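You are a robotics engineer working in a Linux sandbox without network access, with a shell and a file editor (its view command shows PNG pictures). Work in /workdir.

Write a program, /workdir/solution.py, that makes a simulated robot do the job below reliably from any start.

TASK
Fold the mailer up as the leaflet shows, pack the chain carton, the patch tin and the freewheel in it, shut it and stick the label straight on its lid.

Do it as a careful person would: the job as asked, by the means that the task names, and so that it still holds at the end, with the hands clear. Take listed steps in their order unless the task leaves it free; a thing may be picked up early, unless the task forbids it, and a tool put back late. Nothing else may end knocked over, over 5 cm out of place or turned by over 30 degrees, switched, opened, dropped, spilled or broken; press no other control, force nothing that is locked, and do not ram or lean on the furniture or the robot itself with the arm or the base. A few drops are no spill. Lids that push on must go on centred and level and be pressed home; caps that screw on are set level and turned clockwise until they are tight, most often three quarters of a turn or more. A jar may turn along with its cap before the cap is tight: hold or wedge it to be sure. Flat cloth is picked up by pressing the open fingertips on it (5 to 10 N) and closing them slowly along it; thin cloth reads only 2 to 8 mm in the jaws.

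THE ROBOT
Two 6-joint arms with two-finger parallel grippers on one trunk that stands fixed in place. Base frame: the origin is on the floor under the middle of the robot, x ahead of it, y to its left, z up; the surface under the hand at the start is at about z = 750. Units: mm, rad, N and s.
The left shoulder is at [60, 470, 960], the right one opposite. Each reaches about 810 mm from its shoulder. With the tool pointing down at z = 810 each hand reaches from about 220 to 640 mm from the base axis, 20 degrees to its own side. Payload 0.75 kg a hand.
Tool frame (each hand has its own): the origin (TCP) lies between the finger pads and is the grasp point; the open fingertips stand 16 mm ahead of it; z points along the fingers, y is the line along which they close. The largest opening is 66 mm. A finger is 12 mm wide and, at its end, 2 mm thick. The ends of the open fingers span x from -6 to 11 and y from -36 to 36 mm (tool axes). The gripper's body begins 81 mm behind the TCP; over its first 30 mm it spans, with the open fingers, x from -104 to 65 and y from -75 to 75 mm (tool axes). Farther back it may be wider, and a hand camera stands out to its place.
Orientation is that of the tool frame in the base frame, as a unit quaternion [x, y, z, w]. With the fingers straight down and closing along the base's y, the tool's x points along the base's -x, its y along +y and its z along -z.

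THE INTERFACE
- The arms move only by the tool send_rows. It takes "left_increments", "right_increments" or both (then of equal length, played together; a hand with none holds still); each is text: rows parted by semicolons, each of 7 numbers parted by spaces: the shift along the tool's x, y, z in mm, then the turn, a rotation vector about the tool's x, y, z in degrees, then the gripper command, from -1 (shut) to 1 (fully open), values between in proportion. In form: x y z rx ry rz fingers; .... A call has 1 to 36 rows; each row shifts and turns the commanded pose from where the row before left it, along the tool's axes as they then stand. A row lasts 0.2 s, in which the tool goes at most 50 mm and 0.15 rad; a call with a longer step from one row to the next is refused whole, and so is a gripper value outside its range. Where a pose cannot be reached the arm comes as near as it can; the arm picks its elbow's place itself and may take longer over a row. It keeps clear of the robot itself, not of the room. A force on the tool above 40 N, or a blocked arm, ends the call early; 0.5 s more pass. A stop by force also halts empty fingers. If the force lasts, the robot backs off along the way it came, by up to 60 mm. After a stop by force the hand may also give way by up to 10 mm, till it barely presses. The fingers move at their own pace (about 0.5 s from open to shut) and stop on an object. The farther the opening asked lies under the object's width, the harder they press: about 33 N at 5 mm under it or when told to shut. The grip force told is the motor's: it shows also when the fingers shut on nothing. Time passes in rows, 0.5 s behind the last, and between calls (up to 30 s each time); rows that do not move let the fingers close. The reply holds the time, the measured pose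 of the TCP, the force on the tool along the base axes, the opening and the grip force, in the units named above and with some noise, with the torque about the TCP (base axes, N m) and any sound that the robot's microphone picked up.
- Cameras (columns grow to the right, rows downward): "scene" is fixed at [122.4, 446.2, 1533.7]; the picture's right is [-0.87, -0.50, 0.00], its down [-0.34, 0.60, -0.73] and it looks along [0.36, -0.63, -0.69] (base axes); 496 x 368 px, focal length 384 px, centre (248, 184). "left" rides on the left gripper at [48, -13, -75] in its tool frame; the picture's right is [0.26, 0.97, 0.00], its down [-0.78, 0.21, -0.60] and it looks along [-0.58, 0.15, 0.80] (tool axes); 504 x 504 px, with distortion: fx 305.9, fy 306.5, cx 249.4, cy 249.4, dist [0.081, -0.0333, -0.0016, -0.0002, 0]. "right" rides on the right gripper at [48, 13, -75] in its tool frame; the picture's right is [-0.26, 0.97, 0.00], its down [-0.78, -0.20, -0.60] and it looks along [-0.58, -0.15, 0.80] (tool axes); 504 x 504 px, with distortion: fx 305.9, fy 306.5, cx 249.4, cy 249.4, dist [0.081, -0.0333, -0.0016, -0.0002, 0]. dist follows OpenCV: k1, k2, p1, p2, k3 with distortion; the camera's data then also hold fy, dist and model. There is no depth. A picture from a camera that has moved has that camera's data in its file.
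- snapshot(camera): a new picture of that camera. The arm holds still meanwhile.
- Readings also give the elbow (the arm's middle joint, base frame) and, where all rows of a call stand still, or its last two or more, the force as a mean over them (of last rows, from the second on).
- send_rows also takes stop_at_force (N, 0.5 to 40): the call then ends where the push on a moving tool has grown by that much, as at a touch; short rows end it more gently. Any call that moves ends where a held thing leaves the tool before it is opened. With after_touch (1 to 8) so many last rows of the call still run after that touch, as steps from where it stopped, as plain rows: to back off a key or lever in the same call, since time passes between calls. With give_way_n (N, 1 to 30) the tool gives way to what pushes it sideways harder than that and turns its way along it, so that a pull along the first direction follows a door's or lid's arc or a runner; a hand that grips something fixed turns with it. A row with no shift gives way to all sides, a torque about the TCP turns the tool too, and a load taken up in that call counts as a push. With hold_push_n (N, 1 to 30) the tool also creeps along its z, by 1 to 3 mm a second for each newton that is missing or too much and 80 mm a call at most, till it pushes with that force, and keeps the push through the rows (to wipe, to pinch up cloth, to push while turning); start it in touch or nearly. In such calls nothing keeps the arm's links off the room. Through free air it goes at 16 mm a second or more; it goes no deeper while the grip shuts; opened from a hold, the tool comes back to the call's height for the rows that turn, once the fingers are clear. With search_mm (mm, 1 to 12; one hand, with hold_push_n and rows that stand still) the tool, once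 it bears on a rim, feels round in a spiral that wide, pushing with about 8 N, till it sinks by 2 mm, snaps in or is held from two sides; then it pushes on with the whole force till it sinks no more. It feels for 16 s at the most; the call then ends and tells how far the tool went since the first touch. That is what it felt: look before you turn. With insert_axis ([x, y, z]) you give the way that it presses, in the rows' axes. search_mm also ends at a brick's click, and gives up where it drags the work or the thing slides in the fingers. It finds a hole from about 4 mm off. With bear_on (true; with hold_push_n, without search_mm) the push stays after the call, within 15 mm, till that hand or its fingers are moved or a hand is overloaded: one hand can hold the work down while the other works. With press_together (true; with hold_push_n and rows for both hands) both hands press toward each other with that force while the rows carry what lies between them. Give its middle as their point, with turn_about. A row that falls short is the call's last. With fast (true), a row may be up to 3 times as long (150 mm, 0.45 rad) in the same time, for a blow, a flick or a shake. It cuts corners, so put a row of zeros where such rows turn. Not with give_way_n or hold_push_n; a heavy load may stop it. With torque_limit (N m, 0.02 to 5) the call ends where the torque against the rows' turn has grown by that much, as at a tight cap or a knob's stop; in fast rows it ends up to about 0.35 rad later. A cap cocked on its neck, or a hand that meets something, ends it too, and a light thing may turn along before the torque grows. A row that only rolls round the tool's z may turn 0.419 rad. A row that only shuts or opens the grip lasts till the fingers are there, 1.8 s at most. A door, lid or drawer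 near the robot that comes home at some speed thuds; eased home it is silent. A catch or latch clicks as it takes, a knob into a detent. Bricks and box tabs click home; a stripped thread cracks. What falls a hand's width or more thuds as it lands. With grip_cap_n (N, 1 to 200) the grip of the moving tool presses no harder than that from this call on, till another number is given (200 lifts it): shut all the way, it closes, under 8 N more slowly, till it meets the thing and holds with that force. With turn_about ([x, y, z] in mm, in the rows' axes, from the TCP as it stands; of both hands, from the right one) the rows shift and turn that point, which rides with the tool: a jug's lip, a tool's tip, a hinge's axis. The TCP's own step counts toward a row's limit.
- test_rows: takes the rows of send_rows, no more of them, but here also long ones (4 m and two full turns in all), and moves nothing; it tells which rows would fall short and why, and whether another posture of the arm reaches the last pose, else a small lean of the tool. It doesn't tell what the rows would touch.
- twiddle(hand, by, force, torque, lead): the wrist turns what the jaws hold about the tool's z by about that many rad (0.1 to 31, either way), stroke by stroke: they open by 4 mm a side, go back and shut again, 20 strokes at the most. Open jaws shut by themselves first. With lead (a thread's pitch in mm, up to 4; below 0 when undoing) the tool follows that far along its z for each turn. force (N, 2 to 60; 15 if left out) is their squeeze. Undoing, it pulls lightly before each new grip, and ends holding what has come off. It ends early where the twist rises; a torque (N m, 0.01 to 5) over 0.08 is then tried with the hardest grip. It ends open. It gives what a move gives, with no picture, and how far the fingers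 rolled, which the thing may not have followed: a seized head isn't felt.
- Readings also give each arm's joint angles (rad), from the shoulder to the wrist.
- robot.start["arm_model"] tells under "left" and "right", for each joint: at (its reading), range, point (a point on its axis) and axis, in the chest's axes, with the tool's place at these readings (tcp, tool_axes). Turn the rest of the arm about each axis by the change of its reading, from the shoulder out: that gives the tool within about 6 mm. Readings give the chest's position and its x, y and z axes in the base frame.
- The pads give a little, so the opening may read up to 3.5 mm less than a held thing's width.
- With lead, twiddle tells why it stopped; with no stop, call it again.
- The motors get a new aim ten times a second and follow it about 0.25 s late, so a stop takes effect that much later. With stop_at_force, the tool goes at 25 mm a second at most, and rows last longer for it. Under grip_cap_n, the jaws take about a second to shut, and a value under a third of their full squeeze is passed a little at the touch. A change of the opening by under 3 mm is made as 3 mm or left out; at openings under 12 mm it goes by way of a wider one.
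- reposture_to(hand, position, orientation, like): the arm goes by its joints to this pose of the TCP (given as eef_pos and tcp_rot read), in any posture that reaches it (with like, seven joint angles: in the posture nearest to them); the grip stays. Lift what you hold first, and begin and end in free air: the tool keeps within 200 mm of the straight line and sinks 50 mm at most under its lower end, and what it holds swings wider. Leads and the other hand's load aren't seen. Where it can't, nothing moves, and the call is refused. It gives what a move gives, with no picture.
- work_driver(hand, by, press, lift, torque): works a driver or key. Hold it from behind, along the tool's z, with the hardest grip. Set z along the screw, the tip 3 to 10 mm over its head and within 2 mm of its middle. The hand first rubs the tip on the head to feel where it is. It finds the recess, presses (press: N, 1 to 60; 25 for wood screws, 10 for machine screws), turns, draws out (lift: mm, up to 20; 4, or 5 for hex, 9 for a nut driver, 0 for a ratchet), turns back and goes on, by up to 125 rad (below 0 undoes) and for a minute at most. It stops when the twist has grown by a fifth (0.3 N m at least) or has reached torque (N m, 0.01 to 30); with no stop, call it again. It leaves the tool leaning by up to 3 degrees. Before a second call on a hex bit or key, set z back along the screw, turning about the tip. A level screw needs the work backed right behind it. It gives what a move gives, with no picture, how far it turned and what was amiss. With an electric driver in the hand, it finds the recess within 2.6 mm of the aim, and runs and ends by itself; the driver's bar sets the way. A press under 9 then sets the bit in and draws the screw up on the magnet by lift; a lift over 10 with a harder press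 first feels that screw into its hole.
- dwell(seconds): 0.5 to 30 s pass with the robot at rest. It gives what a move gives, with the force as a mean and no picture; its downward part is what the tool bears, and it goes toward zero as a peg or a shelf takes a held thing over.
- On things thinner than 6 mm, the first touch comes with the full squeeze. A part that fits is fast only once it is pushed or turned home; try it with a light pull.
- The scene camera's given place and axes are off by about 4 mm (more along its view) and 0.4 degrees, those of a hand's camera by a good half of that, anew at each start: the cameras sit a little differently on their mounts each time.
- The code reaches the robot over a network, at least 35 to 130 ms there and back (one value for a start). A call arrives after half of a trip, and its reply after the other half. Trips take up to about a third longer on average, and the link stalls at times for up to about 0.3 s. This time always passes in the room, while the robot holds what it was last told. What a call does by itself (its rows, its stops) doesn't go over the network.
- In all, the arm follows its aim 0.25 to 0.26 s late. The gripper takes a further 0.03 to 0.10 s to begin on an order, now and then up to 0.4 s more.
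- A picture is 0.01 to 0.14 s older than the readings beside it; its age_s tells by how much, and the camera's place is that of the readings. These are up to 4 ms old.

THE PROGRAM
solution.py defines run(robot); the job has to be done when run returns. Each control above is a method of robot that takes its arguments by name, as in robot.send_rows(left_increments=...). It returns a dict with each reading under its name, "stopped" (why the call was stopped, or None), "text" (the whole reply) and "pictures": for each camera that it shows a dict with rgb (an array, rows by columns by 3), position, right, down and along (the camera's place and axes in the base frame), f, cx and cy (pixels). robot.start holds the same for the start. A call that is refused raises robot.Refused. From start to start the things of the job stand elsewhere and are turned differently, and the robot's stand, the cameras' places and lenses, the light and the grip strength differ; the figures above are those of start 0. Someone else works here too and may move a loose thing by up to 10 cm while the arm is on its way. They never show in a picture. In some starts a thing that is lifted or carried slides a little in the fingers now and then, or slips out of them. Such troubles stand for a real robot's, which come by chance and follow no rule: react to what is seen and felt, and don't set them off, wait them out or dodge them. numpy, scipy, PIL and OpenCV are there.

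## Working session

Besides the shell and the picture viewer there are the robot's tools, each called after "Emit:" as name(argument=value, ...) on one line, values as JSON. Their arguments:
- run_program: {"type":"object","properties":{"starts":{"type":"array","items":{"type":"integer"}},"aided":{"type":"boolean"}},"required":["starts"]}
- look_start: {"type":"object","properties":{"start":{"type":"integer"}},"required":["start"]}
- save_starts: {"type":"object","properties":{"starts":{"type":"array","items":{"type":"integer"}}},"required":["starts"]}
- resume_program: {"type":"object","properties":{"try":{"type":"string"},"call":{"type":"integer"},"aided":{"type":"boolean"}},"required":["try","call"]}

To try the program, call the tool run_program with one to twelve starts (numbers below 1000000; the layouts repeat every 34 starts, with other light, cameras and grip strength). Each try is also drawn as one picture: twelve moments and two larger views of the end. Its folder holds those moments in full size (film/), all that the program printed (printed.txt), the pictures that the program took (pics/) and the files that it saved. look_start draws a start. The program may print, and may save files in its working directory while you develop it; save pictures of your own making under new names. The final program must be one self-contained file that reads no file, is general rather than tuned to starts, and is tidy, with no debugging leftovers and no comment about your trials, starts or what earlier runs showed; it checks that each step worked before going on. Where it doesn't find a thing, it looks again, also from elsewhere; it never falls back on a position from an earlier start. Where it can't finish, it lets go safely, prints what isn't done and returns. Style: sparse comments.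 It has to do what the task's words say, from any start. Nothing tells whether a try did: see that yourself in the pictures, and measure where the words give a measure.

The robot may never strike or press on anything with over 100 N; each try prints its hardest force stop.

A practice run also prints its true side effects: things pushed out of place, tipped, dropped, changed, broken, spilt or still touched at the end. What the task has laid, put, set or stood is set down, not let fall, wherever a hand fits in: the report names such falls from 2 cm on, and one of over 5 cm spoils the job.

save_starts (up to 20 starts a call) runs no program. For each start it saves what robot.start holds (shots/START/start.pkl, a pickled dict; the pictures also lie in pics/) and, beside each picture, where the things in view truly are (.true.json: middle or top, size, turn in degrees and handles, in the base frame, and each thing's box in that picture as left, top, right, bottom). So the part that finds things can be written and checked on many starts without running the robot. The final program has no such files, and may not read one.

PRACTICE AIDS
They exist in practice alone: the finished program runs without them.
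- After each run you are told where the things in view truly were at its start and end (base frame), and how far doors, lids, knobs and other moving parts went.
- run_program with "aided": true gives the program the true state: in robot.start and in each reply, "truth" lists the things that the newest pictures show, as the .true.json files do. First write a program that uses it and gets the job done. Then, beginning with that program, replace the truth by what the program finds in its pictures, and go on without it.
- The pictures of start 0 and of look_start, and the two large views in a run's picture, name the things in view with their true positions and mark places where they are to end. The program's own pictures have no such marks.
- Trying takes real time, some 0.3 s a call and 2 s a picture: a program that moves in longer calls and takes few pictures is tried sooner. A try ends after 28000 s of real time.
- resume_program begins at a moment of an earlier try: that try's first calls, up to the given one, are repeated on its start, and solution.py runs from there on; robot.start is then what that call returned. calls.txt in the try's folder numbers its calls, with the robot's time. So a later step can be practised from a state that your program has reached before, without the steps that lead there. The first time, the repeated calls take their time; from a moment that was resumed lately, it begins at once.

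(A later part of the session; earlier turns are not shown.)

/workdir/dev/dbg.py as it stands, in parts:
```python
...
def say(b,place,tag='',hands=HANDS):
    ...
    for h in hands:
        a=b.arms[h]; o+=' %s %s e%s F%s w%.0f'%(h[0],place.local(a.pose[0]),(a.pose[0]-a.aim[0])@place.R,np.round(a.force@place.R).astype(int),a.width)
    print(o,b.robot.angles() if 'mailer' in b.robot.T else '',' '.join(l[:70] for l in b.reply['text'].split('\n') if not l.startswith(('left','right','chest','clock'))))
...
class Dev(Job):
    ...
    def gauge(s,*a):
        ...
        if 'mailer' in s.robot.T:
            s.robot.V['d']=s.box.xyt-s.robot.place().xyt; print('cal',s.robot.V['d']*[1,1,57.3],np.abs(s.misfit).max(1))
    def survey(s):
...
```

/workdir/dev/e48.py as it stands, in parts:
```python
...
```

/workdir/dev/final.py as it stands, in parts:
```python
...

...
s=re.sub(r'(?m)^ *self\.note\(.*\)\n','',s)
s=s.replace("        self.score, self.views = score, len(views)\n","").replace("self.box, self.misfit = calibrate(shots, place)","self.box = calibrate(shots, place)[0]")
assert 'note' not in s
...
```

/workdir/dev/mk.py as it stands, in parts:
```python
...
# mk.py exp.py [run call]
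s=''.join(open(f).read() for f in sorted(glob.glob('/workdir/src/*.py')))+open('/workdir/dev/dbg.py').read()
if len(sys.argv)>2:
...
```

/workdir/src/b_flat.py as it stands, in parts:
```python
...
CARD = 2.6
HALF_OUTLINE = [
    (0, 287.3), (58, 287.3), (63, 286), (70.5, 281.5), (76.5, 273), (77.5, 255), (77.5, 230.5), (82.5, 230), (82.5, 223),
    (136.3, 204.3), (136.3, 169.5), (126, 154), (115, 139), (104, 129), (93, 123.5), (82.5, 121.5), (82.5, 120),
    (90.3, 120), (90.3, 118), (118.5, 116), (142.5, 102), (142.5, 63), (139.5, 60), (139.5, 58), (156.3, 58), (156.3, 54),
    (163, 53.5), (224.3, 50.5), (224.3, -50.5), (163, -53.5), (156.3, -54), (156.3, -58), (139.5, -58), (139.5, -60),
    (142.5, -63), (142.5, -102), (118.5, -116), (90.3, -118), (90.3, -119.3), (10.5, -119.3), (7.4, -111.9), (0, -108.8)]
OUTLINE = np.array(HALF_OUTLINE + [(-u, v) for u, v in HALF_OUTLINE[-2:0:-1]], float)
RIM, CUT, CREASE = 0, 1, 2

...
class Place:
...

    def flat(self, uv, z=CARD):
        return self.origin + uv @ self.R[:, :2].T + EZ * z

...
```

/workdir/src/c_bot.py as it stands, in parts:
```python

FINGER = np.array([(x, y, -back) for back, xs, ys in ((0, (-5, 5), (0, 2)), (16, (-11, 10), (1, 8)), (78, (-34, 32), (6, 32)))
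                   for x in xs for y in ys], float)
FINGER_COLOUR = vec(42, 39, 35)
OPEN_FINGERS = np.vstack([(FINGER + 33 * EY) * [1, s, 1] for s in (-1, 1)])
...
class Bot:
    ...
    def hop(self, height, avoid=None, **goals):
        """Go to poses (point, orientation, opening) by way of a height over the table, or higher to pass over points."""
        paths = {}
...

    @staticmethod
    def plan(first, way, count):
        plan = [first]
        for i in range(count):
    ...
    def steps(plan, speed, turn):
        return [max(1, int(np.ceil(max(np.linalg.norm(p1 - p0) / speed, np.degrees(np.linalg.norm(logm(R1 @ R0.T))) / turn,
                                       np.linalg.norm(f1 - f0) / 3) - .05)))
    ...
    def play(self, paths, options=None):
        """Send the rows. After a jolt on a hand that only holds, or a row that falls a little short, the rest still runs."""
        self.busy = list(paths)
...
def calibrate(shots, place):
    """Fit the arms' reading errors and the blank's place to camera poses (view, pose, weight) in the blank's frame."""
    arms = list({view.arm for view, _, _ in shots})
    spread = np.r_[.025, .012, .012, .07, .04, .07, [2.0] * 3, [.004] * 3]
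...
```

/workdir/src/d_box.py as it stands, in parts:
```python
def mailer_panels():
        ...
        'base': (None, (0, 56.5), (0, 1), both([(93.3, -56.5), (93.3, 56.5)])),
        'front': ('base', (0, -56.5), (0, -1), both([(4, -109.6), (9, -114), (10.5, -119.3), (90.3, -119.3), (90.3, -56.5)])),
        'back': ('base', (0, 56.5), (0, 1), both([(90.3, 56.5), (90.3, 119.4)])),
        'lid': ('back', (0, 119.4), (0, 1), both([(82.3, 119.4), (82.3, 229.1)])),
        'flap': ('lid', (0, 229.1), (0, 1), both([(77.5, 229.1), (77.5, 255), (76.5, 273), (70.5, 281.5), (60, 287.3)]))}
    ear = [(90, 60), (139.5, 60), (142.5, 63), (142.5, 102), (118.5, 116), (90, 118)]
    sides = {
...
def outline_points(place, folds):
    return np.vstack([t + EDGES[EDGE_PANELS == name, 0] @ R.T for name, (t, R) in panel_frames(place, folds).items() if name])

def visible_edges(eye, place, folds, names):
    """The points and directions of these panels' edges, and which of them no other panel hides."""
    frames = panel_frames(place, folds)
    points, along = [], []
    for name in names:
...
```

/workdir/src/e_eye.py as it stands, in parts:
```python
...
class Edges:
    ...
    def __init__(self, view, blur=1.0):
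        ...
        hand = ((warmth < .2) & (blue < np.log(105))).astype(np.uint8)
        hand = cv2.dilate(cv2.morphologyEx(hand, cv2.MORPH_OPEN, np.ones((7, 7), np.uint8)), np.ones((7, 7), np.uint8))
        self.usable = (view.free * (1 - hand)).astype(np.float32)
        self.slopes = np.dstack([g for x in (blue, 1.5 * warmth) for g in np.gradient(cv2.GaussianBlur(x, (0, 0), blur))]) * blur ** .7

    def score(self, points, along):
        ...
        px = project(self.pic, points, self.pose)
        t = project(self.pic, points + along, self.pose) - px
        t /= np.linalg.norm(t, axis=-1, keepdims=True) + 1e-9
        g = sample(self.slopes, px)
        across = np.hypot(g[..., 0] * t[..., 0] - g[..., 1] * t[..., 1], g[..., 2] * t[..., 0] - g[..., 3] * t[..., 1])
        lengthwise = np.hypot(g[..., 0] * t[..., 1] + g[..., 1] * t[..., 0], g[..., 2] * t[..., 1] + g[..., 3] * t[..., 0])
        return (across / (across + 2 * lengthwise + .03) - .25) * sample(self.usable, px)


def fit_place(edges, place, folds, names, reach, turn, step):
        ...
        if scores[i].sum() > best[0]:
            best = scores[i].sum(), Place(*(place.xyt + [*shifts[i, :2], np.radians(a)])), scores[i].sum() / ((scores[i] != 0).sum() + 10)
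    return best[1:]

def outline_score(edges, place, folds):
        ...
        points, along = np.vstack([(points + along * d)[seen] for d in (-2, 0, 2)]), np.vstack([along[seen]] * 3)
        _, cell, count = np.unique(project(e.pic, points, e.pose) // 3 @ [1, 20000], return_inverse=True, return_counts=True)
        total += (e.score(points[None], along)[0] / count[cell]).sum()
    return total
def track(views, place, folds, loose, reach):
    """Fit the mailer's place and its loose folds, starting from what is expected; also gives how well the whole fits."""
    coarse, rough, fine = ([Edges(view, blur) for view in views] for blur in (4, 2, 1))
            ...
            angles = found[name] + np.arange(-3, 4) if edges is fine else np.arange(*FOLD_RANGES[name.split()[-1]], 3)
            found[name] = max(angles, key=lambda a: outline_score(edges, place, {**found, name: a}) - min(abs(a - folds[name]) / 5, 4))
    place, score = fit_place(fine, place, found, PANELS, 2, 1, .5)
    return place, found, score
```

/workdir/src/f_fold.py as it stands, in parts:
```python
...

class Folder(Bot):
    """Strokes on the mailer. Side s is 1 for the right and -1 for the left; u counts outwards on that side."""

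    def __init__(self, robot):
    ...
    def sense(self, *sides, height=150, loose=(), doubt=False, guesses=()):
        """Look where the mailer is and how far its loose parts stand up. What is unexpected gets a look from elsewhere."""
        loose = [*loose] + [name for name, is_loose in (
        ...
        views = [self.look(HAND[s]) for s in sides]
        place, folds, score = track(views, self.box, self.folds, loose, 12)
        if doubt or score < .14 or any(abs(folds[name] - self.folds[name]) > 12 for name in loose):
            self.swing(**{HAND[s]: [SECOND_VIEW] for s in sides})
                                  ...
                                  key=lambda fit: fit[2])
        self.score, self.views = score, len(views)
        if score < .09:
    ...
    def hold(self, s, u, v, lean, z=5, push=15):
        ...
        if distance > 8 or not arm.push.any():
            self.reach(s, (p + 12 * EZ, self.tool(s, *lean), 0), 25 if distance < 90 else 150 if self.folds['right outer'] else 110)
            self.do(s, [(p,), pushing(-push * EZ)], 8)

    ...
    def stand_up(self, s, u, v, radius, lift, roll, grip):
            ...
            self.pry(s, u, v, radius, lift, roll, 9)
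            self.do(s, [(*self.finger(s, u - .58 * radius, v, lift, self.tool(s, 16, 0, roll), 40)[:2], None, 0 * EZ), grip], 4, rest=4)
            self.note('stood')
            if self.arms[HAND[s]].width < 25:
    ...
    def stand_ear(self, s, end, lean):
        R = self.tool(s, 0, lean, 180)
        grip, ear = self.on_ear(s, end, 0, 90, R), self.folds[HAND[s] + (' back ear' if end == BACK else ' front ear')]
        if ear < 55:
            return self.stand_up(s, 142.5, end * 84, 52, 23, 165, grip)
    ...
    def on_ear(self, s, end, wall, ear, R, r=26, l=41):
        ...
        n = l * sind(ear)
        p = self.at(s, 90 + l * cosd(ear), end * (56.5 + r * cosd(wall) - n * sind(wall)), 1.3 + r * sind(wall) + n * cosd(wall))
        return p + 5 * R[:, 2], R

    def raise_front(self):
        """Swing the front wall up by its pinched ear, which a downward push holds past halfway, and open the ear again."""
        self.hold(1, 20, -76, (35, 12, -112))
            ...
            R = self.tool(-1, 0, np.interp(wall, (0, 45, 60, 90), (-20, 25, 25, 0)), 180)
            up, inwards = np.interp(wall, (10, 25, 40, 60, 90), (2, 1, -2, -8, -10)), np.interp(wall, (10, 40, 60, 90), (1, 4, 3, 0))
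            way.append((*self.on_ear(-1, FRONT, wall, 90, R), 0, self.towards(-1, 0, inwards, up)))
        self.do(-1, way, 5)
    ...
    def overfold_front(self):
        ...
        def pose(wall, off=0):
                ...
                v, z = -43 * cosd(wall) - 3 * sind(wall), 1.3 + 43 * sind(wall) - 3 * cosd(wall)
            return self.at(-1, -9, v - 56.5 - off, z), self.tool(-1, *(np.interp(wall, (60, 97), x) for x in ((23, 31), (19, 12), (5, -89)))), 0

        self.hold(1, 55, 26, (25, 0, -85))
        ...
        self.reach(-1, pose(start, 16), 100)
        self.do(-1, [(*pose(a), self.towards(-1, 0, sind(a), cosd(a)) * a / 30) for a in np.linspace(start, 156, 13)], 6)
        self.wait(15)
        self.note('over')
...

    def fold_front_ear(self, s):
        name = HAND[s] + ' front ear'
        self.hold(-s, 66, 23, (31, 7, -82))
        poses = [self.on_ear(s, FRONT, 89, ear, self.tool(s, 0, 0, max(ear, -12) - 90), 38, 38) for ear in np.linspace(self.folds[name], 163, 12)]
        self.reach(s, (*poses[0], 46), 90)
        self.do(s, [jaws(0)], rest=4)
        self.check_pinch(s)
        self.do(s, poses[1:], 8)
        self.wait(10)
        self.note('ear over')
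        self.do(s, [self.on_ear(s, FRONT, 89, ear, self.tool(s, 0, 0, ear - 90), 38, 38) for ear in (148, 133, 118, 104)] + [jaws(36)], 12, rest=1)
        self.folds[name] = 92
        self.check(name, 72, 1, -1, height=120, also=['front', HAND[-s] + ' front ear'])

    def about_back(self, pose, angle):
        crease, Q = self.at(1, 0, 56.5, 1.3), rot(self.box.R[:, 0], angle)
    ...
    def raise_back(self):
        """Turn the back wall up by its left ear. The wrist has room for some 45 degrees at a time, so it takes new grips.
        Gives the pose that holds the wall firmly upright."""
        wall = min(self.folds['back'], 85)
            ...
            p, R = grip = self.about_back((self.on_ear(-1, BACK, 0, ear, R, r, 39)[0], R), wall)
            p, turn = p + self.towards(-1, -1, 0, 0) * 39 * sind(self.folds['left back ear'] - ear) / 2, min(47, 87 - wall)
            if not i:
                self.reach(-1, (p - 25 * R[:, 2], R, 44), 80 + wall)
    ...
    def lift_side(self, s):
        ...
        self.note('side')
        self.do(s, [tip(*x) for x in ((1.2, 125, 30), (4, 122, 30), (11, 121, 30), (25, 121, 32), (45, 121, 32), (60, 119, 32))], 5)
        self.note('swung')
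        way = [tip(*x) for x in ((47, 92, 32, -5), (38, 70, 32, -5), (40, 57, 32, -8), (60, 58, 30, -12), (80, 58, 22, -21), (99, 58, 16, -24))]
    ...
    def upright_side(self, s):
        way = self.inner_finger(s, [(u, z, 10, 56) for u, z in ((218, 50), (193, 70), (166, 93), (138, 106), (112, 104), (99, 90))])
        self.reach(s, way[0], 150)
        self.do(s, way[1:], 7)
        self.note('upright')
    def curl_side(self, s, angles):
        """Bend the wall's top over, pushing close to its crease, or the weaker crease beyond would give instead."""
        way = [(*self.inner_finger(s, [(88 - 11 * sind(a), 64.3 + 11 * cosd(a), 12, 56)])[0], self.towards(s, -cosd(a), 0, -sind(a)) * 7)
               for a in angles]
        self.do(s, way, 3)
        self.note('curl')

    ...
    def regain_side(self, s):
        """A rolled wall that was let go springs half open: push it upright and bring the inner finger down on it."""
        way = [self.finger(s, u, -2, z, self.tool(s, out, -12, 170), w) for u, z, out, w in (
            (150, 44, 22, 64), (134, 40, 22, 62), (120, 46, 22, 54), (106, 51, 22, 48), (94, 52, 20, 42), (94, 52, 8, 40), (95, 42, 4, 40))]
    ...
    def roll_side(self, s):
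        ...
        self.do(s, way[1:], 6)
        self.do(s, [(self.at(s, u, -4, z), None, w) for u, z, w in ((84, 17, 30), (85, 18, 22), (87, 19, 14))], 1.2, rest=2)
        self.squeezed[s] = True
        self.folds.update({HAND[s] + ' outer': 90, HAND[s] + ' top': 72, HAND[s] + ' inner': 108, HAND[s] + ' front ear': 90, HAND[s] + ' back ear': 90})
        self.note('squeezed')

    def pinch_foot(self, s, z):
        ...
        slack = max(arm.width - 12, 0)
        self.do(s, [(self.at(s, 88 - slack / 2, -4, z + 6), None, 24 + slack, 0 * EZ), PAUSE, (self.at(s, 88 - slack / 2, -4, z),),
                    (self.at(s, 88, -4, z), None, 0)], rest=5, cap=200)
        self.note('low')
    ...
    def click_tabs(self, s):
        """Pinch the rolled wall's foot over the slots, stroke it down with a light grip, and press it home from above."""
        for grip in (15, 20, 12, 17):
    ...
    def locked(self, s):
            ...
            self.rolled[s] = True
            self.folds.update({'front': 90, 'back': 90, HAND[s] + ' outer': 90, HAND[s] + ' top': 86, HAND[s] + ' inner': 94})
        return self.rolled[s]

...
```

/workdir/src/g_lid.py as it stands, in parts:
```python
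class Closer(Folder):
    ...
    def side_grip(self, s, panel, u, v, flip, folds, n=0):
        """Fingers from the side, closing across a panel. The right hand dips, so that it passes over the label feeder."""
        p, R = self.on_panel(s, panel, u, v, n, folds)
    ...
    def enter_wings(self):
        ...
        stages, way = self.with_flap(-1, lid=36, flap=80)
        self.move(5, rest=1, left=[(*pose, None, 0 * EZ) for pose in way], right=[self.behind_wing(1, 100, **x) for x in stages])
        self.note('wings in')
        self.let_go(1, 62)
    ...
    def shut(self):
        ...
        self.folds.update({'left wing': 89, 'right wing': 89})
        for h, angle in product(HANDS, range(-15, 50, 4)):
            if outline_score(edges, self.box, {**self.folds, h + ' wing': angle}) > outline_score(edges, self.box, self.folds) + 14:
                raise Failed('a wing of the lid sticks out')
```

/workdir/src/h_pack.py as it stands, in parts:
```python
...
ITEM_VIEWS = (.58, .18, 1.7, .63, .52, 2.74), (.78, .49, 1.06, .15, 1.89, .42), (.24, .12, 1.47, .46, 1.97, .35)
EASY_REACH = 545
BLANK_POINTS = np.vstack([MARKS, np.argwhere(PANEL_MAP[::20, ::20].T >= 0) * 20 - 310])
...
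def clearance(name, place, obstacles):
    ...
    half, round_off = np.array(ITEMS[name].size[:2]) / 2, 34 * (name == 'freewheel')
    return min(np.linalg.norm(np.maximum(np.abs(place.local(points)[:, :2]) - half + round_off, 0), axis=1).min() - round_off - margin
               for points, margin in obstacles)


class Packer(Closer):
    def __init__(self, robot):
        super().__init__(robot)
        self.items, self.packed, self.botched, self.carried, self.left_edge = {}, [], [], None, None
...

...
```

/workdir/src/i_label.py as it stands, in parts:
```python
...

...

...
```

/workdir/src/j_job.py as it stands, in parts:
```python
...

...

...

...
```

```bash
cd /workdir/src && cat > ../tmp/tidy2.py <<'E'
exec(open('../dev/ed.py').read())
def W(f,*pairs):
    """each pair: text with | where the line breaks, indent of the continuation"""
    for t,ind in pairs:
        sub(f,t.replace('¦',' '),t.replace('¦','\n'+' '*ind))
between('b_flat.py','HALF_OUTLINE = [','OUTLINE = np.array(HALF','''HALF_OUTLINE = [
    (0, 287.3), (58, 287.3), (63, 286), (70.5, 281.5), (76.5, 273), (77.5, 255), (77.5, 230.5), (82.5, 230),
    (82.5, 223), (136.3, 204.3), (136.3, 169.5), (126, 154), (115, 139), (104, 129), (93, 123.5), (82.5, 121.5),
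    (82.5, 120), (90.3, 120), (90.3, 118), (118.5, 116), (142.5, 102), (142.5, 63), (139.5, 60), (139.5, 58),
    (156.3, 58), (156.3, 54), (163, 53.5), (224.3, 50.5), (224.3, -50.5), (163, -53.5), (156.3, -54), (156.3, -58),
    (139.5, -58), (139.5, -60), (142.5, -63), (142.5, -102), (118.5, -116), (90.3, -118), (90.3, -119.3),
    (10.5, -119.3), (7.4, -111.9), (0, -108.8)]
''')
f='c_bot.py'
between(f,'FINGER = np.array','FINGER_COLOUR','''FINGER_SECTIONS = (0, (-5, 5), (0, 2)), (-16, (-11, 10), (1, 8)), (-78, (-34, 32), (6, 32))
FINGER = np.array([(x, y, z) for z, xs, ys in FINGER_SECTIONS for x in xs for y in ys], float)
''')
W(f,("self.arms[h].push), way, count)¦for h, way in ways.items()}",17))
sub(f,"Go to poses (point, orientation, opening) by way of a height over the table, or higher to pass over points.","Go to poses by way of a height over the table, or higher to pass over the points to avoid.")
between(f,"        return [max(1, int(np.ceil(","\n    @staticmethod\n    def follow",'''        rows = [max(np.linalg.norm(p1 - p0) / speed, np.degrees(np.linalg.norm(logm(R1 @ R0.T))) / turn,
                    np.linalg.norm(f1 - f0) / 3) for (p0, R0, _, f0), (p1, R1, _, f1) in zip(plan, plan[1:])]
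        return [max(1, int(np.ceil(n - .05))) for n in rows]
''')
sub(f,"Send the rows. After a jolt on a hand that only holds, or a row that falls a little short, the rest still runs.","Send the rows. After a jolt on a holding hand, or a row that falls a little short, the rest still runs.")
f='d_box.py'
sub(f,"""        'front': ('base', (0, -56.5), (0, -1), both(""","""        'front': ('base', (0, -56.5), (0, -1),
                  both(""")
sub(f,"""        'flap': ('lid', (0, 229.1), (0, 1), both(""","""        'flap': ('lid', (0, 229.1), (0, 1),
                 both(""")
W(f,("'wing': ('lid', 82,¦[(82, 121.5)",17))
sub(f,"    return np.vstack([t + EDGES[EDGE_PANELS == name, 0] @ R.T for name, (t, R) in panel_frames(place, folds).items() if name])","""    frames = panel_frames(place, folds)
    return np.vstack([t + EDGES[EDGE_PANELS == name, 0] @ R.T for name, (t, R) in frames.items() if name])""")
f='e_eye.py'
W(f,("round_rectangle(100, 52, (-7, 14)),¦red,",21),("round_rectangle(70, 40, (-6, 14)),¦red,",18),("round_circle((21, 28.5), (21, 27)),¦brass,",18),("round_rectangle(85, 60, (-4, 6)),¦bright,",14))
sub(f,"""        hand = cv2.dilate(cv2.morphologyEx(hand, cv2.MORPH_OPEN, np.ones((7, 7), np.uint8)), np.ones((7, 7), np.uint8))
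""","""        kernel = np.ones((7, 7), np.uint8)
        hand = cv2.dilate(cv2.morphologyEx(hand, cv2.MORPH_OPEN, kernel), kernel)
""")
sub(f,"""        self.slopes = np.dstack([g for x in (blue, 1.5 * warmth) for g in np.gradient(cv2.GaussianBlur(x, (0, 0), blur))]) * blur ** .7
""","""        slopes = [g for x in (blue, 1.5 * warmth) for g in np.gradient(cv2.GaussianBlur(x, (0, 0), blur))]
        self.slopes = np.dstack(slopes) * blur ** .7
""")
between(f,"        t = project(self.pic, points + along","        return (across",'''        t = project(self.pic, points + along, self.pose) - px
        t /= np.linalg.norm(t, axis=-1, keepdims=True) + 1e-9
        tx, ty = t[..., 0], t[..., 1]
        blue_y, blue_x, warm_y, warm_x = np.moveaxis(sample(self.slopes, px), -1, 0)
        across = np.hypot(blue_y * tx - blue_x * ty, warm_y * tx - warm_x * ty)
        lengthwise = np.hypot(blue_y * ty + blue_x * tx, warm_y * ty + warm_x * tx)
''')
W(f,("points @ R, along @ R)¦for e, points, along in outlines])",28))
sub(f,"""            best = scores[i].sum(), Place(*(place.xyt + [*shifts[i, :2], np.radians(a)])), scores[i].sum() / ((scores[i] != 0).sum() + 10)
""","""            total, count = scores[i].sum(), (scores[i] != 0).sum()
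            best = total, Place(*(place.xyt + [*shifts[i, :2], np.radians(a)])), total / (count + 10)
""")
sub(f,"""        _, cell, count = np.unique(project(e.pic, points, e.pose) // 3 @ [1, 20000], return_inverse=True, return_counts=True)
""","""        cells = project(e.pic, points, e.pose) // 3 @ [1, 20000]
        _, cell, count = np.unique(cells, return_inverse=True, return_counts=True)
""")
sub(f,"Fit the mailer's place and its loose folds, starting from what is expected; also gives how well the whole fits.","Fit the mailer's place and its loose folds, starting from what is expected. Gives both and a score.")
sub(f,"""            found[name] = max(angles, key=lambda a: outline_score(edges, place, {**found, name: a}) - min(abs(a - folds[name]) / 5, 4))
""","""            scores = [outline_score(edges, place, {**found, name: a}) - min(abs(a - folds[name]) / 5, 4) for a in angles]
            found[name] = angles[np.argmax(scores)]
""")
f='f_fold.py'
between(f,"PARK = ","\n\nclass Folder",'''# Joint angles from which the hand cameras look at the table
PARK = .35, 0, 1.7, 0, 1.45, .35
STAND_BY, SECOND_VIEW = (.28, .24, 1.89, .67, 1.34, -1.15), (.59, -.12, 1.96, .72, 1.21, 0)
FIRST_VIEWS = {
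    'left': ((.79, .12, 1.96, .93, 1.02, .01), (.78, .78, .78, .32, 1.78, -.96),
             (1.14, .32, 1.78, -1.17, .69, -.86), (1.14, .51, 1.28, .17, 1.23, 1.03)),
    'right': ((.03, -.11, 2.16, .83, 1.47, .01), (1.17, .47, 1.31, -.73, 1.7, -.91),
              (1.18, .59, .99, 0, 1.37, 1.77), (.05, 0, 2.17, 1.24, .71, 1.88))}
CLOSE_VIEWS = ((.15, .33, 2.05, 1.28, .89, 2.06), (.81, .79, .95, .11, 1.36, 2.78), (1.43, .33, 1.72, -.66, .69, 2.82),
               (1.42, .43, 1.68, -.86, 1.61, -.43), (.55, .63, 1.69, 1.15, 1.1, -.43))
''')
sub(f,"Look where the mailer is and how far its loose parts stand up. What is unexpected gets a look from elsewhere.","Look where the mailer is and how far its loose parts stand up. The unexpected gets a look from elsewhere.")
between(f,"        place, folds, score = track(views, self.box, self.folds, loose, 12)\n        if doubt","        self.score, self.views",'''        place, folds, score = fit = track(views, self.box, self.folds, loose, 12)
        if doubt or score < .14 or any(abs(folds[name] - self.folds[name]) > 12 for name in loose):
            self.swing(**{HAND[s]: [SECOND_VIEW] for s in sides})
            views += [self.look(HAND[s]) for s in sides]
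            self.swing(**{HAND[s]: [STAND_BY] for s in sides})
            place, folds, score = fit = track(views, self.box, self.folds, loose, 12)
        fits = [fit, track(views, self.box, self.folds, loose, 114)] if score < .14 else [fit]
        fits += [track(views, self.box, {**self.folds, **guess}, (), 60) for guess in guesses]
        place, folds, score = max(fits, key=lambda fit: fit[2])
''')
sub(f,"""            self.reach(s, (p + 12 * EZ, self.tool(s, *lean), 0), 25 if distance < 90 else 150 if self.folds['right outer'] else 110)
""","""            height = 25 if distance < 90 else 150 if self.folds['right outer'] else 110
            self.reach(s, (p + 12 * EZ, self.tool(s, *lean), 0), height)
""")
sub(f,"""            self.do(s, [(*self.finger(s, u - .58 * radius, v, lift, self.tool(s, 16, 0, roll), 40)[:2], None, 0 * EZ), grip], 4, rest=4)
""","""            p, R, _ = self.finger(s, u - .58 * radius, v, lift, self.tool(s, 16, 0, roll), 40)
            self.do(s, [(p, R, None, 0 * EZ), grip], 4, rest=4)
""")
sub(f,"""        grip, ear = self.on_ear(s, end, 0, 90, R), self.folds[HAND[s] + (' back ear' if end == BACK else ' front ear')]
""","""        grip = self.on_ear(s, end, 0, 90, R)
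        ear = self.folds[HAND[s] + (' back ear' if end == BACK else ' front ear')]
""")
sub(f,"""        p = self.at(s, 90 + l * cosd(ear), end * (56.5 + r * cosd(wall) - n * sind(wall)), 1.3 + r * sind(wall) + n * cosd(wall))
        return p + 5 * R[:, 2], R
""","""        v, z = 56.5 + r * cosd(wall) - n * sind(wall), 1.3 + r * sind(wall) + n * cosd(wall)
        return self.at(s, 90 + l * cosd(ear), end * v, z) + 5 * R[:, 2], R
""")
sub(f,"Swing the front wall up by its pinched ear, which a downward push holds past halfway, and open the ear again.","Swing the front wall up by its pinched ear, pushing down past halfway, and open the ear again.")
sub(f,"""            up, inwards = np.interp(wall, (10, 25, 40, 60, 90), (2, 1, -2, -8, -10)), np.interp(wall, (10, 40, 60, 90), (1, 4, 3, 0))
""","""            up = np.interp(wall, (10, 25, 40, 60, 90), (2, 1, -2, -8, -10))
            inwards = np.interp(wall, (10, 40, 60, 90), (1, 4, 3, 0))
""")
sub(f,"""            return self.at(-1, -9, v - 56.5 - off, z), self.tool(-1, *(np.interp(wall, (60, 97), x) for x in ((23, 31), (19, 12), (5, -89)))), 0
""","""            lean = (np.interp(wall, (60, 97), x) for x in ((23, 31), (19, 12), (5, -89)))
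            return self.at(-1, -9, v - 56.5 - off, z), self.tool(-1, *lean), 0
""")
sub(f,"""        self.do(-1, [(*pose(a), self.towards(-1, 0, sind(a), cosd(a)) * a / 30) for a in np.linspace(start, 156, 13)], 6)
""","""        angles = np.linspace(start, 156, 13)
        self.do(-1, [(*pose(a), self.towards(-1, 0, sind(a), cosd(a)) * a / 30) for a in angles], 6)
""")
between(f,"    def fold_front_ear","        self.folds[name] = 92",'''    def fold_front_ear(self, s):
        def pose(ear):
            return self.on_ear(s, FRONT, 89, ear, self.tool(s, 0, 0, max(ear, -12) - 90), 38, 38)

        name = HAND[s] + ' front ear'
        self.hold(-s, 66, 23, (31, 7, -82))
        poses = [pose(ear) for ear in np.linspace(self.folds[name], 163, 12)]
        self.reach(s, (*poses[0], 46), 90)
        self.do(s, [jaws(0)], rest=4)
        self.check_pinch(s)
        self.do(s, poses[1:], 8)
        self.wait(10)
        self.note('ear over')
        self.do(s, [pose(ear) for ear in (148, 133, 118, 104)] + [jaws(36)], 12, rest=1)
''')
sub(f,'''"""Turn the back wall up by its left ear. The wrist has room for some 45 degrees at a time, so it takes new grips.
        Gives the pose that holds the wall firmly upright."""''','''"""Turn the back wall up by its left ear, in several grips, as the wrist has room for 45 degrees at a time.
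        Gives the pose that holds the wall firmly upright."""''')
sub(f,"""            p, turn = p + self.towards(-1, -1, 0, 0) * 39 * sind(self.folds['left back ear'] - ear) / 2, min(47, 87 - wall)
""","""            p = p + self.towards(-1, -1, 0, 0) * 39 * sind(self.folds['left back ear'] - ear) / 2
            turn = min(47, 87 - wall)
""")
sub(f,"""        self.do(s, [tip(*x) for x in ((1.2, 125, 30), (4, 122, 30), (11, 121, 30), (25, 121, 32), (45, 121, 32), (60, 119, 32))], 5)
""","""        swing = (1.2, 125, 30), (4, 122, 30), (11, 121, 30), (25, 121, 32), (45, 121, 32), (60, 119, 32)
        self.do(s, [tip(*x) for x in swing], 5)
""")
W(f,("(38, 70, 32, -5), (40, 57, 32, -8),¦(60, 58",32))
sub(f,"""        way = self.inner_finger(s, [(u, z, 10, 56) for u, z in ((218, 50), (193, 70), (166, 93), (138, 106), (112, 104), (99, 90))])
""","""        tips = (218, 50), (193, 70), (166, 93), (138, 106), (112, 104), (99, 90)
        way = self.inner_finger(s, [(u, z, 10, 56) for u, z in tips])
""")
between(f,"        way = [(*self.inner_finger(s, [(88 - 11","        self.note('curl')","""        poses = self.inner_finger(s, [(88 - 11 * sind(a), 64.3 + 11 * cosd(a), 12, 56) for a in angles])
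        self.do(s, [(*pose, self.towards(s, -cosd(a), 0, -sind(a)) * 7) for pose, a in zip(poses, angles)], 3)
""")
between(f,"        way = [self.finger(s, u, -2, z, self.tool(s, out, -12, 170)","        self.reach(s, way[0], 150)\n        self.do(s, way[1:], 4)","""        tips = ((150, 44, 22, 64), (134, 40, 22, 62), (120, 46, 22, 54), (106, 51, 22, 48), (94, 52, 20, 42),
                (94, 52, 8, 40), (95, 42, 4, 40))
        way = [self.finger(s, u, -2, z, self.tool(s, out, -12, 170), w) for u, z, out, w in tips]
""")
sub(f,"""        self.do(s, [(self.at(s, u, -4, z), None, w) for u, z, w in ((84, 17, 30), (85, 18, 22), (87, 19, 14))], 1.2, rest=2)
""","""        squeeze = (84, 17, 30), (85, 18, 22), (87, 19, 14)
        self.do(s, [(self.at(s, u, -4, z), None, w) for u, z, w in squeeze], 1.2, rest=2)
""")
sub(f,"""        self.folds.update({HAND[s] + ' outer': 90, HAND[s] + ' top': 72, HAND[s] + ' inner': 108, HAND[s] + ' front ear': 90, HAND[s] + ' back ear': 90})
""","""        for name, angle in ('outer', 90), ('top', 72), ('inner', 108), ('front ear', 90), ('back ear', 90):
            self.folds[HAND[s] + ' ' + name] = angle
""")
sub(f,"""None, 24 + slack, 0 * EZ), PAUSE, (self.at(s, 88 - slack / 2, -4, z),),
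                    (self.at(s, 88, -4, z), None, 0)]""","""None, 24 + slack, 0 * EZ), PAUSE,
                    (self.at(s, 88 - slack / 2, -4, z),), (self.at(s, 88, -4, z), None, 0)]""")
sub(f,"Pinch the rolled wall's foot over the slots, stroke it down with a light grip, and press it home from above.","Pinch the rolled wall's foot over the slots, stroke it down with a light grip, and press it home.")
sub(f,"""            self.folds.update({'front': 90, 'back': 90, HAND[s] + ' outer': 90, HAND[s] + ' top': 86, HAND[s] + ' inner': 94})
""","""            h = HAND[s]
            self.folds.update({'front': 90, 'back': 90, h + ' outer': 90, h + ' top': 86, h + ' inner': 94})
""")
f='g_lid.py'
sub(f,"Fingers from the side, closing across a panel. The right hand dips, so that it passes over the label feeder.","Fingers from the side, closing across a panel. The right hand dips, to pass over the label feeder.")
W(f,("/ count for name, a in folds.items()}¦for i in range(count)]",18))
sub(f,"""        self.move(5, rest=1, left=[(*pose, None, 0 * EZ) for pose in way], right=""","""        self.move(5, rest=1, left=[(*pose, None, 0 * EZ) for pose in way],
                  right=""")
sub(f,"""        for h, angle in product(HANDS, range(-15, 50, 4)):
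            if outline_score(edges, self.box, {**self.folds, h + ' wing': angle}) > outline_score(edges, self.box, self.folds) + 14:
""","""        tucked = outline_score(edges, self.box, self.folds)
        for h, angle in product(HANDS, range(-15, 50, 4)):
            if outline_score(edges, self.box, {**self.folds, h + ' wing': angle}) > tucked + 14:
""")
f='h_pack.py'
between(f,"    return min(np.linalg.norm(np.maximum(np.abs(place.local","\n\nclass Packer","""    return min(np.linalg.norm(np.maximum(np.abs(place.local(points)[:, :2]) - half + round_off, 0), axis=1).min()
               - round_off - margin for points, margin in obstacles)
""")
between(f,"                found = {name: max((find_pattern(v, name","                self.items = {name: place","""                found = {name: max((find_pattern(v, name, ITEMS[name].size[2], ITEM_AREA, 300) for v in views),
                                   key=lambda f: f[0]) for name in wanted}
""")
sub(f,"EASY_REACH = 545","ITEM_AREA, EASY_REACH = Place(440, 130, 0), 545")
sub(f,"A place in easy reach and off the obstacles. With obstacles on the way, it is one that the thing can slide to.","A place in easy reach and off the obstacles. With obstacles on the way, one that the thing can slide to.")
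between(f,"                if np.linalg.norm(out) > reach","        best = -np.inf, None\n        for score, place in sorted(places","""                on_table = points[:, 0].min() >= 275 and points[:, 1].max() <= min(self.left_edge - 9, 320)
                if on_table and np.linalg.norm(out) <= reach:
                    room = np.clip(clearance(name, place, obstacles), -8 if on_the_way else -99, 3)
                    travel = np.linalg.norm(place.origin - now.origin) / (25 if on_the_way else 400)
                    places.append((room + points[:, 1].min() / 40 + x / 200 - travel, place))
""")
sub(f,"""            if min(gap(x, R, solid) for x in (p, p + 35 * EZ, p - 70 * R[:, 2])) > 12 and (p + OPEN_FINGERS @ R.T)[:, 0].min() > 184:
""","""            room = min(gap(x, R, solid) for x in (p, p + 35 * EZ, p - 70 * R[:, 2]))
            if room > 12 and (p + OPEN_FINGERS @ R.T)[:, 0].min() > 184:
""")
between(f,'''        """The turns of the thing's and the goal's frames''',"        return min(options)[1:]",'''        """The turns of the thing's and the goal's frames, and the hand's way round, with the least joint motion."""
        options = [(np.abs(q0 - q1).sum() + 3 * abs(q0[3]) + abs(q1[3]), a, b, flip) for flip in (1, -1)
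                   for (a, q0), (b, q1) in product(self.grips(name, self.items[name], 0, flip),
                                                   self.grips(name, goal, z, flip))]
''')
sub(f,"""        self.do(-1, [jaws(min(width + 20, 66)), PAUSE, (p + 6 * EZ,), (p,), pushing(-3 * EZ), jaws(0, 0 * EZ)], 8, rest=5)
""","""        way = [jaws(min(width + 20, 66)), PAUSE, (p + 6 * EZ,), (p,), pushing(-3 * EZ), jaws(0, 0 * EZ)]
        self.do(-1, way, 8, rest=5)
""")
sub(f,"""                self.go(20, left=[(np.r_[self.arms['left'].pose[0][:2], TABLE + 95], None, 0, 0 * EZ), (self.at(-1, 190, -15, 90),)])
""","""                above = np.r_[self.arms['left'].pose[0][:2], TABLE + 95]
                self.go(20, left=[(above, None, 0, 0 * EZ), (self.at(-1, 190, -15, 90),)])
""")
sub(f,"""        needed = flat + [(Place(*(self.box.xyt + spot.xyt) / 2).flat(BLANK_POINTS, 0), 6), (spot.flat(BLANK_POINTS, 0), 12),
""","""        halfway = Place(*(self.box.xyt + spot.xyt) / 2)
        needed = flat + [(halfway.flat(BLANK_POINTS, 0), 6), (spot.flat(BLANK_POINTS, 0), 12),
""")
W(f,("name = min((n for n in ITEMS if n != name),¦key=",27))
sub(f,"""        self.reach(-1, (*self.aim_camera('left', self.at(-1, 65, -5, 20), -EZ, 230, self.towards(-1, 1, 0, 0)), 66), 190)
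""","""        above = self.aim_camera('left', self.at(-1, 65, -5, 20), -EZ, 230, self.towards(-1, 1, 0, 0))
        self.reach(-1, (*above, 66), 190)
""")
sub(f,"""            score, place = max((find_pattern(view, name, z + CARD + item.size[2], self.box, 60) for z in (0, 17, 34)), key=lambda f: f[0])
""","""            found = [find_pattern(view, name, z + CARD + item.size[2], self.box, 60) for z in (0, 17, 34)]
            score, place = max(found, key=lambda f: f[0])
""")
sub(f,"""        self.reach(-1, (self.at(-1, 235, -20, 40), self.item_grip(name, Place(*(self.berth(name).xyt + [0, 0, end])), flip)[1], 0), 40, self.obstacles())
""","""        R = self.item_grip(name, self.berth(name).turned(end), flip)[1]
        self.reach(-1, (self.at(-1, 235, -20, 40), R, 0), 40, self.obstacles())
""")
sub(f,"Place(*(self.berth(name).xyt + [0, 0, end]))","self.berth(name).turned(end)")
sub(f,"Place(*(place.xyt + [0, 0, turn]))","place.turned(turn)")
sub(f,"Place(*(self.items[name].xyt + [0, 0, turn]))","self.items[name].turned(turn)")
sub(f,"Place(*(goal.xyt + [0, 0, grip[1]]))","goal.turned(grip[1])")
sub('b_flat.py',"""    def flat(self, uv""","""    def turned(self, angle):
        return Place(*(self.xyt + [0, 0, angle]))

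    def flat(self, uv""")
f='i_label.py'
sub(f,"The label's far end touches first, and the hand comes down round it. The last two poses draw the fingers out.","The label's far end touches first and the hand comes down round it. The last two poses draw the fingers out.")
sub(f,"""    way = [(r - (r - slack) * cosd(a), (r - slack) * sind(a)) for a, slack in ((pitch + 5, 0), (30, 1), (18, 2), (4, 1))]
""","""    arc = (pitch + 5, 0), (30, 1), (18, 2), (4, 1)
    way = [(r - (r - slack) * cosd(a), (r - slack) * sind(a)) for a, slack in arc]
""")
sub(f,"""        self.label_home, self.wall = place, table_end(""","""        self.label_home = place
        self.wall = table_end(""")
sub(f,"How badly a way suits the right arm: its wrist should be neither straight nor upside down, and off the wall.","How badly a way suits the right arm: its wrist should be bent, not upside down, and off the wall.")
W(f,("4 * (q[:, 1].max() - 1.08),¦np.abs(q[:, [3, 5]])",23))
sub(f,"""        return min((self.awkwardness(way(place, pinch, pitch)) + abs(pitch - liked), pitch) for pitch in range(25, 62, 3))
""","""        return min((self.awkwardness(way(place, pinch, a)) + abs(a - liked), a) for a in range(25, 62, 3))
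""")
sub(f,"How awkward the best pinch is for bringing the label from its place to the box; that pinch and the pitch to peel at.","The awkwardness of the best pinch for bringing the label to the box, that pinch, and the pitch to peel at.")
sub(f,"""                cost += sum(min(self.best_pitch(laying, label_goal(box), Pinch(slant=pinch.slant + error))[0], 300) for error in (-5, 5))
""","""                likely = [Pinch(slant=pinch.slant + error) for error in (-5, 5)]
                cost += sum(min(self.best_pitch(laying, label_goal(box), x)[0], 300) for x in likely)
""")
sub(f,"""            self.reach(-1, (*self.aim_camera('left', tip + goal.R @ vec(30, 0, -20), goal.R @ along, 200, goal.R @ EY), 66), 200)
""","""            pose = self.aim_camera('left', tip + goal.R @ vec(30, 0, -20), goal.R @ along, 200, goal.R @ EY)
            self.reach(-1, (*pose, 66), 200)
""")
sub(f,"""        self.reach(-1, (self.at(1, -2, 36, LID + 12), self.tool(-1, 40, 12, 94), 0), LID + 12 if self.arms['left'].opening == 0 else 120)
""","""        height = LID + 12 if self.arms['left'].opening == 0 else 120
        self.reach(-1, (self.at(1, -2, 36, LID + 12), self.tool(-1, 40, 12, 94), 0), height)
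""")
f='j_job.py'
sub(f,"""        self.go(25, **{h: [EASE, (way[-1][0] + 60 * EZ,), (way[-1][0] + 90 * EZ, None, 66)] for h, way in ways.items()})""","""        self.go(25, **{h: [EASE, (w[-1][0] + 60 * EZ,), (w[-1][0] + 90 * EZ, None, 66)] for h, w in ways.items()})""")
sub(f,"""        back, self.left_edge = room_behind(views, self.items.values()), table_end(""","""        back = room_behind(views, self.items.values())
        self.left_edge = table_end(""")
W(f,("pushing(self.towards(s, -7, 0, 0))]¦for h, s in SIDE.items()})",36))
sub(f,"""                self.hold(s, *(45, 4, (15, -15, 177)) if self.folds[HAND[s] + ' outer'] > 10 else (125, 0, (25, 0, -80)), push=8)
""","""                raised = self.folds[HAND[s] + ' outer'] > 10
                self.hold(s, *(45, 4, (15, -15, 177)) if raised else (125, 0, (25, 0, -80)), push=8)
""")
between(f,"            near = max(-10","            self.box = self.spot\n","""            near = (max(-10, 322 - self.spot.xyt[0]) < miss[0] < 13 and abs(miss[1]) < 20 * leeway
                    and abs(miss[2]) < np.radians(6) * leeway)
            if near or self.label_pinch or self.label_laid:
                return
            self.back_off()
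            releases, places = self.grasp_mailer(), course(self.box, self.spot)[1:]
            grips = {h: self.arms[h].aim for h in releases}
            self.move(10, 3, 1, **{h: [(at(self.box.local(p)), at.R @ self.box.R.T @ R) for at in places]
                                   for h, (p, R) in grips.items()})
            self.move(10, **{h: [EASE, (self.arms[h].aim[0] + away,)] for h, away in releases.items()})
""")
sub(f,"""            rows = '; '.join('0 0 %d 0 0 0 %.3f' % (z, arm.opening / 33 - 1) for z in [0] * 3 + [step] * (4 + springy) + [0])
""","""            shifts = [0] * 3 + [step] * (4 + springy) + [0]
            rows = '; '.join('0 0 %d 0 0 0 %.3f' % (z, arm.opening / 33 - 1) for z in shifts)
""")
sub(f,"""            tipped = [{'base': -a, 'back': a, 'lid': 0, 'flap': 0} for a in range(12, 57, 11) if self.folds['back'] and not self.rolled[1]]
""","""            may_tip = self.folds['back'] and not self.rolled[1]
            tipped = [{'base': -a, 'back': a, 'lid': 0, 'flap': 0} for a in range(12, 57, 11) if may_tip]
""")
E
python ../tmp/tidy2.py; awk 'length>120 {print FILENAME":"FNR":"$0}' *.py
```

```text
e_eye.py:191:            scores = [outline_score(edges, place, {**found, name: a}) - min(abs(a - folds[name]) / 5, 4) for a in angles]
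```

```bash
cd /workdir && cat > tmp/tidy3.py <<'E'
exec(open('dev/ed.py').read())
sub('src/e_eye.py',"min(abs(a - folds[name]) / 5, 4) for a in angles]","min(abs(a - folds[name]) / 5, 4)\n                      for a in angles]")
sub('dev/dbg.py',"np.round(a.force@place.R)","np.round(np.array(b.reply[h+'_force'])@place.R)")
sub('dev/dbg.py',",np.abs(s.misfit).max(1))",")")
sub('dev/final.py','.replace("self.box, self.misfit = calibrate(shots, place)","self.box = calibrate(shots, place)[0]")','')
E
python tmp/tidy3.py; cat > dev/replay.py <<'E'
# replay.py srcdir run : feed logged replies to a build and dump the calls it makes
import sys,glob,pickle,os,io,contextlib
src=''.join(open(f).read() for f in sorted(glob.glob('/workdir/%s/*.py'%sys.argv[1])))+open('/workdir/dev/dbg.py').read()+open('/workdir/dev/e48.py').read()
s={'__name__':'sol'}; exec(compile(src,'sol','exec'),s); s['Log'].save=lambda self:None; s['Log'].keep=lambda self:None
log=pickle.load(open(glob.glob('/workdir/runs/'+sys.argv[2])[0]+'/log.pkl','rb')); calls=[]
class Stop(BaseException): pass
class Fake:
    start=log[0][3]
    class Refused(Exception): pass
    def __getattr__(self,n):
        def f(**k):
            calls.append((n,k)); i=len(calls)
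            if i>=len(log) or log[i][1]!=n: raise Stop
            return log[i][3]
        return f
try: s['run'](Fake())
except Stop: print('stopped at',len(calls))
same=[c==(l[1],l[2]) for c,l in zip(calls,log[1:])]
print(len(calls),len(log)-1,'first diff from log',same.index(False)+1 if False in same else None)
pickle.dump(calls,open('/workdir/tmp/calls_%s.pkl'%sys.argv[1],'wb'))
E
ls runs | grep '^121' | tr '\n' ' '; (OMP_NUM_THREADS=1 timeout 550 python dev/replay.py src_122 121_start213 > tmp/r1.txt 2>&1 &  OMP_NUM_THREADS=1 timeout 550 python dev/replay.py src 121_start213 > tmp/r2.txt 2>&1; wait); tail -n 4 tmp/r1.txt tmp/r2.txt | cut -c1-200; python -c "
import pickle
a,b=[pickle.load(open('tmp/calls_%s.pkl'%s,'rb')) for s in ('src_122','src')]
print(len(a),len(b),[i for i,(x,y) in enumerate(zip(a,b)) if x!=y][:10])"
```

```text
121_start204 121_start213 121_start215 121_start216 121_start217 121_start218 121_start219 121_start220 121_start221 121_start232 121_start236 121_start237 ==> tmp/r1.txt <==
  File "sol", line 1879, in stick_label
  File "sol", line 2198, in sense
  File "sol", line 412, in look
KeyError: 'scene'

==> tmp/r2.txt <==
  File "sol", line 1949, in stick_label
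  File "sol", line 2275, in sense
  File "sol", line 427, in look
KeyError: 'scene'Traceback (most recent call last):
  File "<string>", line 3, in <module>
    a,b=[pickle.load(open('tmp/calls_%s.pkl'%s,'rb')) for s in ('src_122','src')]
                     ~~~~^^^^^^^^^^^^^^^^^^^^^^^^^^^
FileNotFoundError: [Errno 2] No such file or directory: 'tmp/calls_src_122.pkl'
```

```bash
cd /workdir && sed -i "s/if i>=len(log) or log\[i\]\[1\]!=n: raise Stop/if i>=len(log) or log[i][1]!=n or k.get('camera')!=log[i][2].get('camera'): raise Stop/" dev/replay.py; (OMP_NUM_THREADS=1 timeout 550 python dev/replay.py src_122 121_start213 > tmp/r1.txt 2>&1 &  OMP_NUM_THREADS=1 timeout 550 python dev/replay.py src 121_start213 > tmp/r2.txt 2>&1; wait); tail -n 4 tmp/r1.txt tmp/r2.txt | cut -c1-200; python -c "
import pickle
a,b=[pickle.load(open('tmp/calls_%s.pkl'%s,'rb')) for s in ('src_122','src')]
print(len(a),len(b),[i for i,(x,y) in enumerate(zip(a,b)) if x!=y][:10])"; python dev/final.py; python dev/unused.py
```

```text
==> tmp/r1.txt <==
!! 35 lay_out (): the chain carton is no longer where it was
END 496 1349.4 [380 -28 751 y-91 t0] BW91 FW89 LIW93 LLW98 LOW90 LWT86 L92 RIW95 ROW90 RWT84 TF88
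stopped at 498
498 501 first diff from log 120

==> tmp/r2.txt <==
!! 35 lay_out (): the chain carton is no longer where it was
END 496 1349.4 [380 -28 751 y-91 t0] BW91 FW89 LIW93 LLW98 LOW90 LWT86 L92 RIW95 ROW90 RWT84 TF88
stopped at 498
498 501 first diff from log 470
498 498 [119, 148, 156, 157, 160, 173, 175, 182, 184, 186]
2120 lines
```

```bash
cd /workdir && cat > tmp/t4.py <<'E'
exec(open('dev/ed.py').read())
sub('src/c_bot.py',"arms = list({view.arm for view, _, _ in shots})","arms = list(dict.fromkeys(view.arm for view, _, _ in shots))")
sub('src/j_job.py',"""                if attempt == tries - 1:
                    raise
""","""                if attempt == tries - 1:
                    raise
                print('Trying again: %s.' % trouble)
""")
E
python tmp/t4.py; python dev/mk.py dev/e48.py
```

```text
(no output)
```

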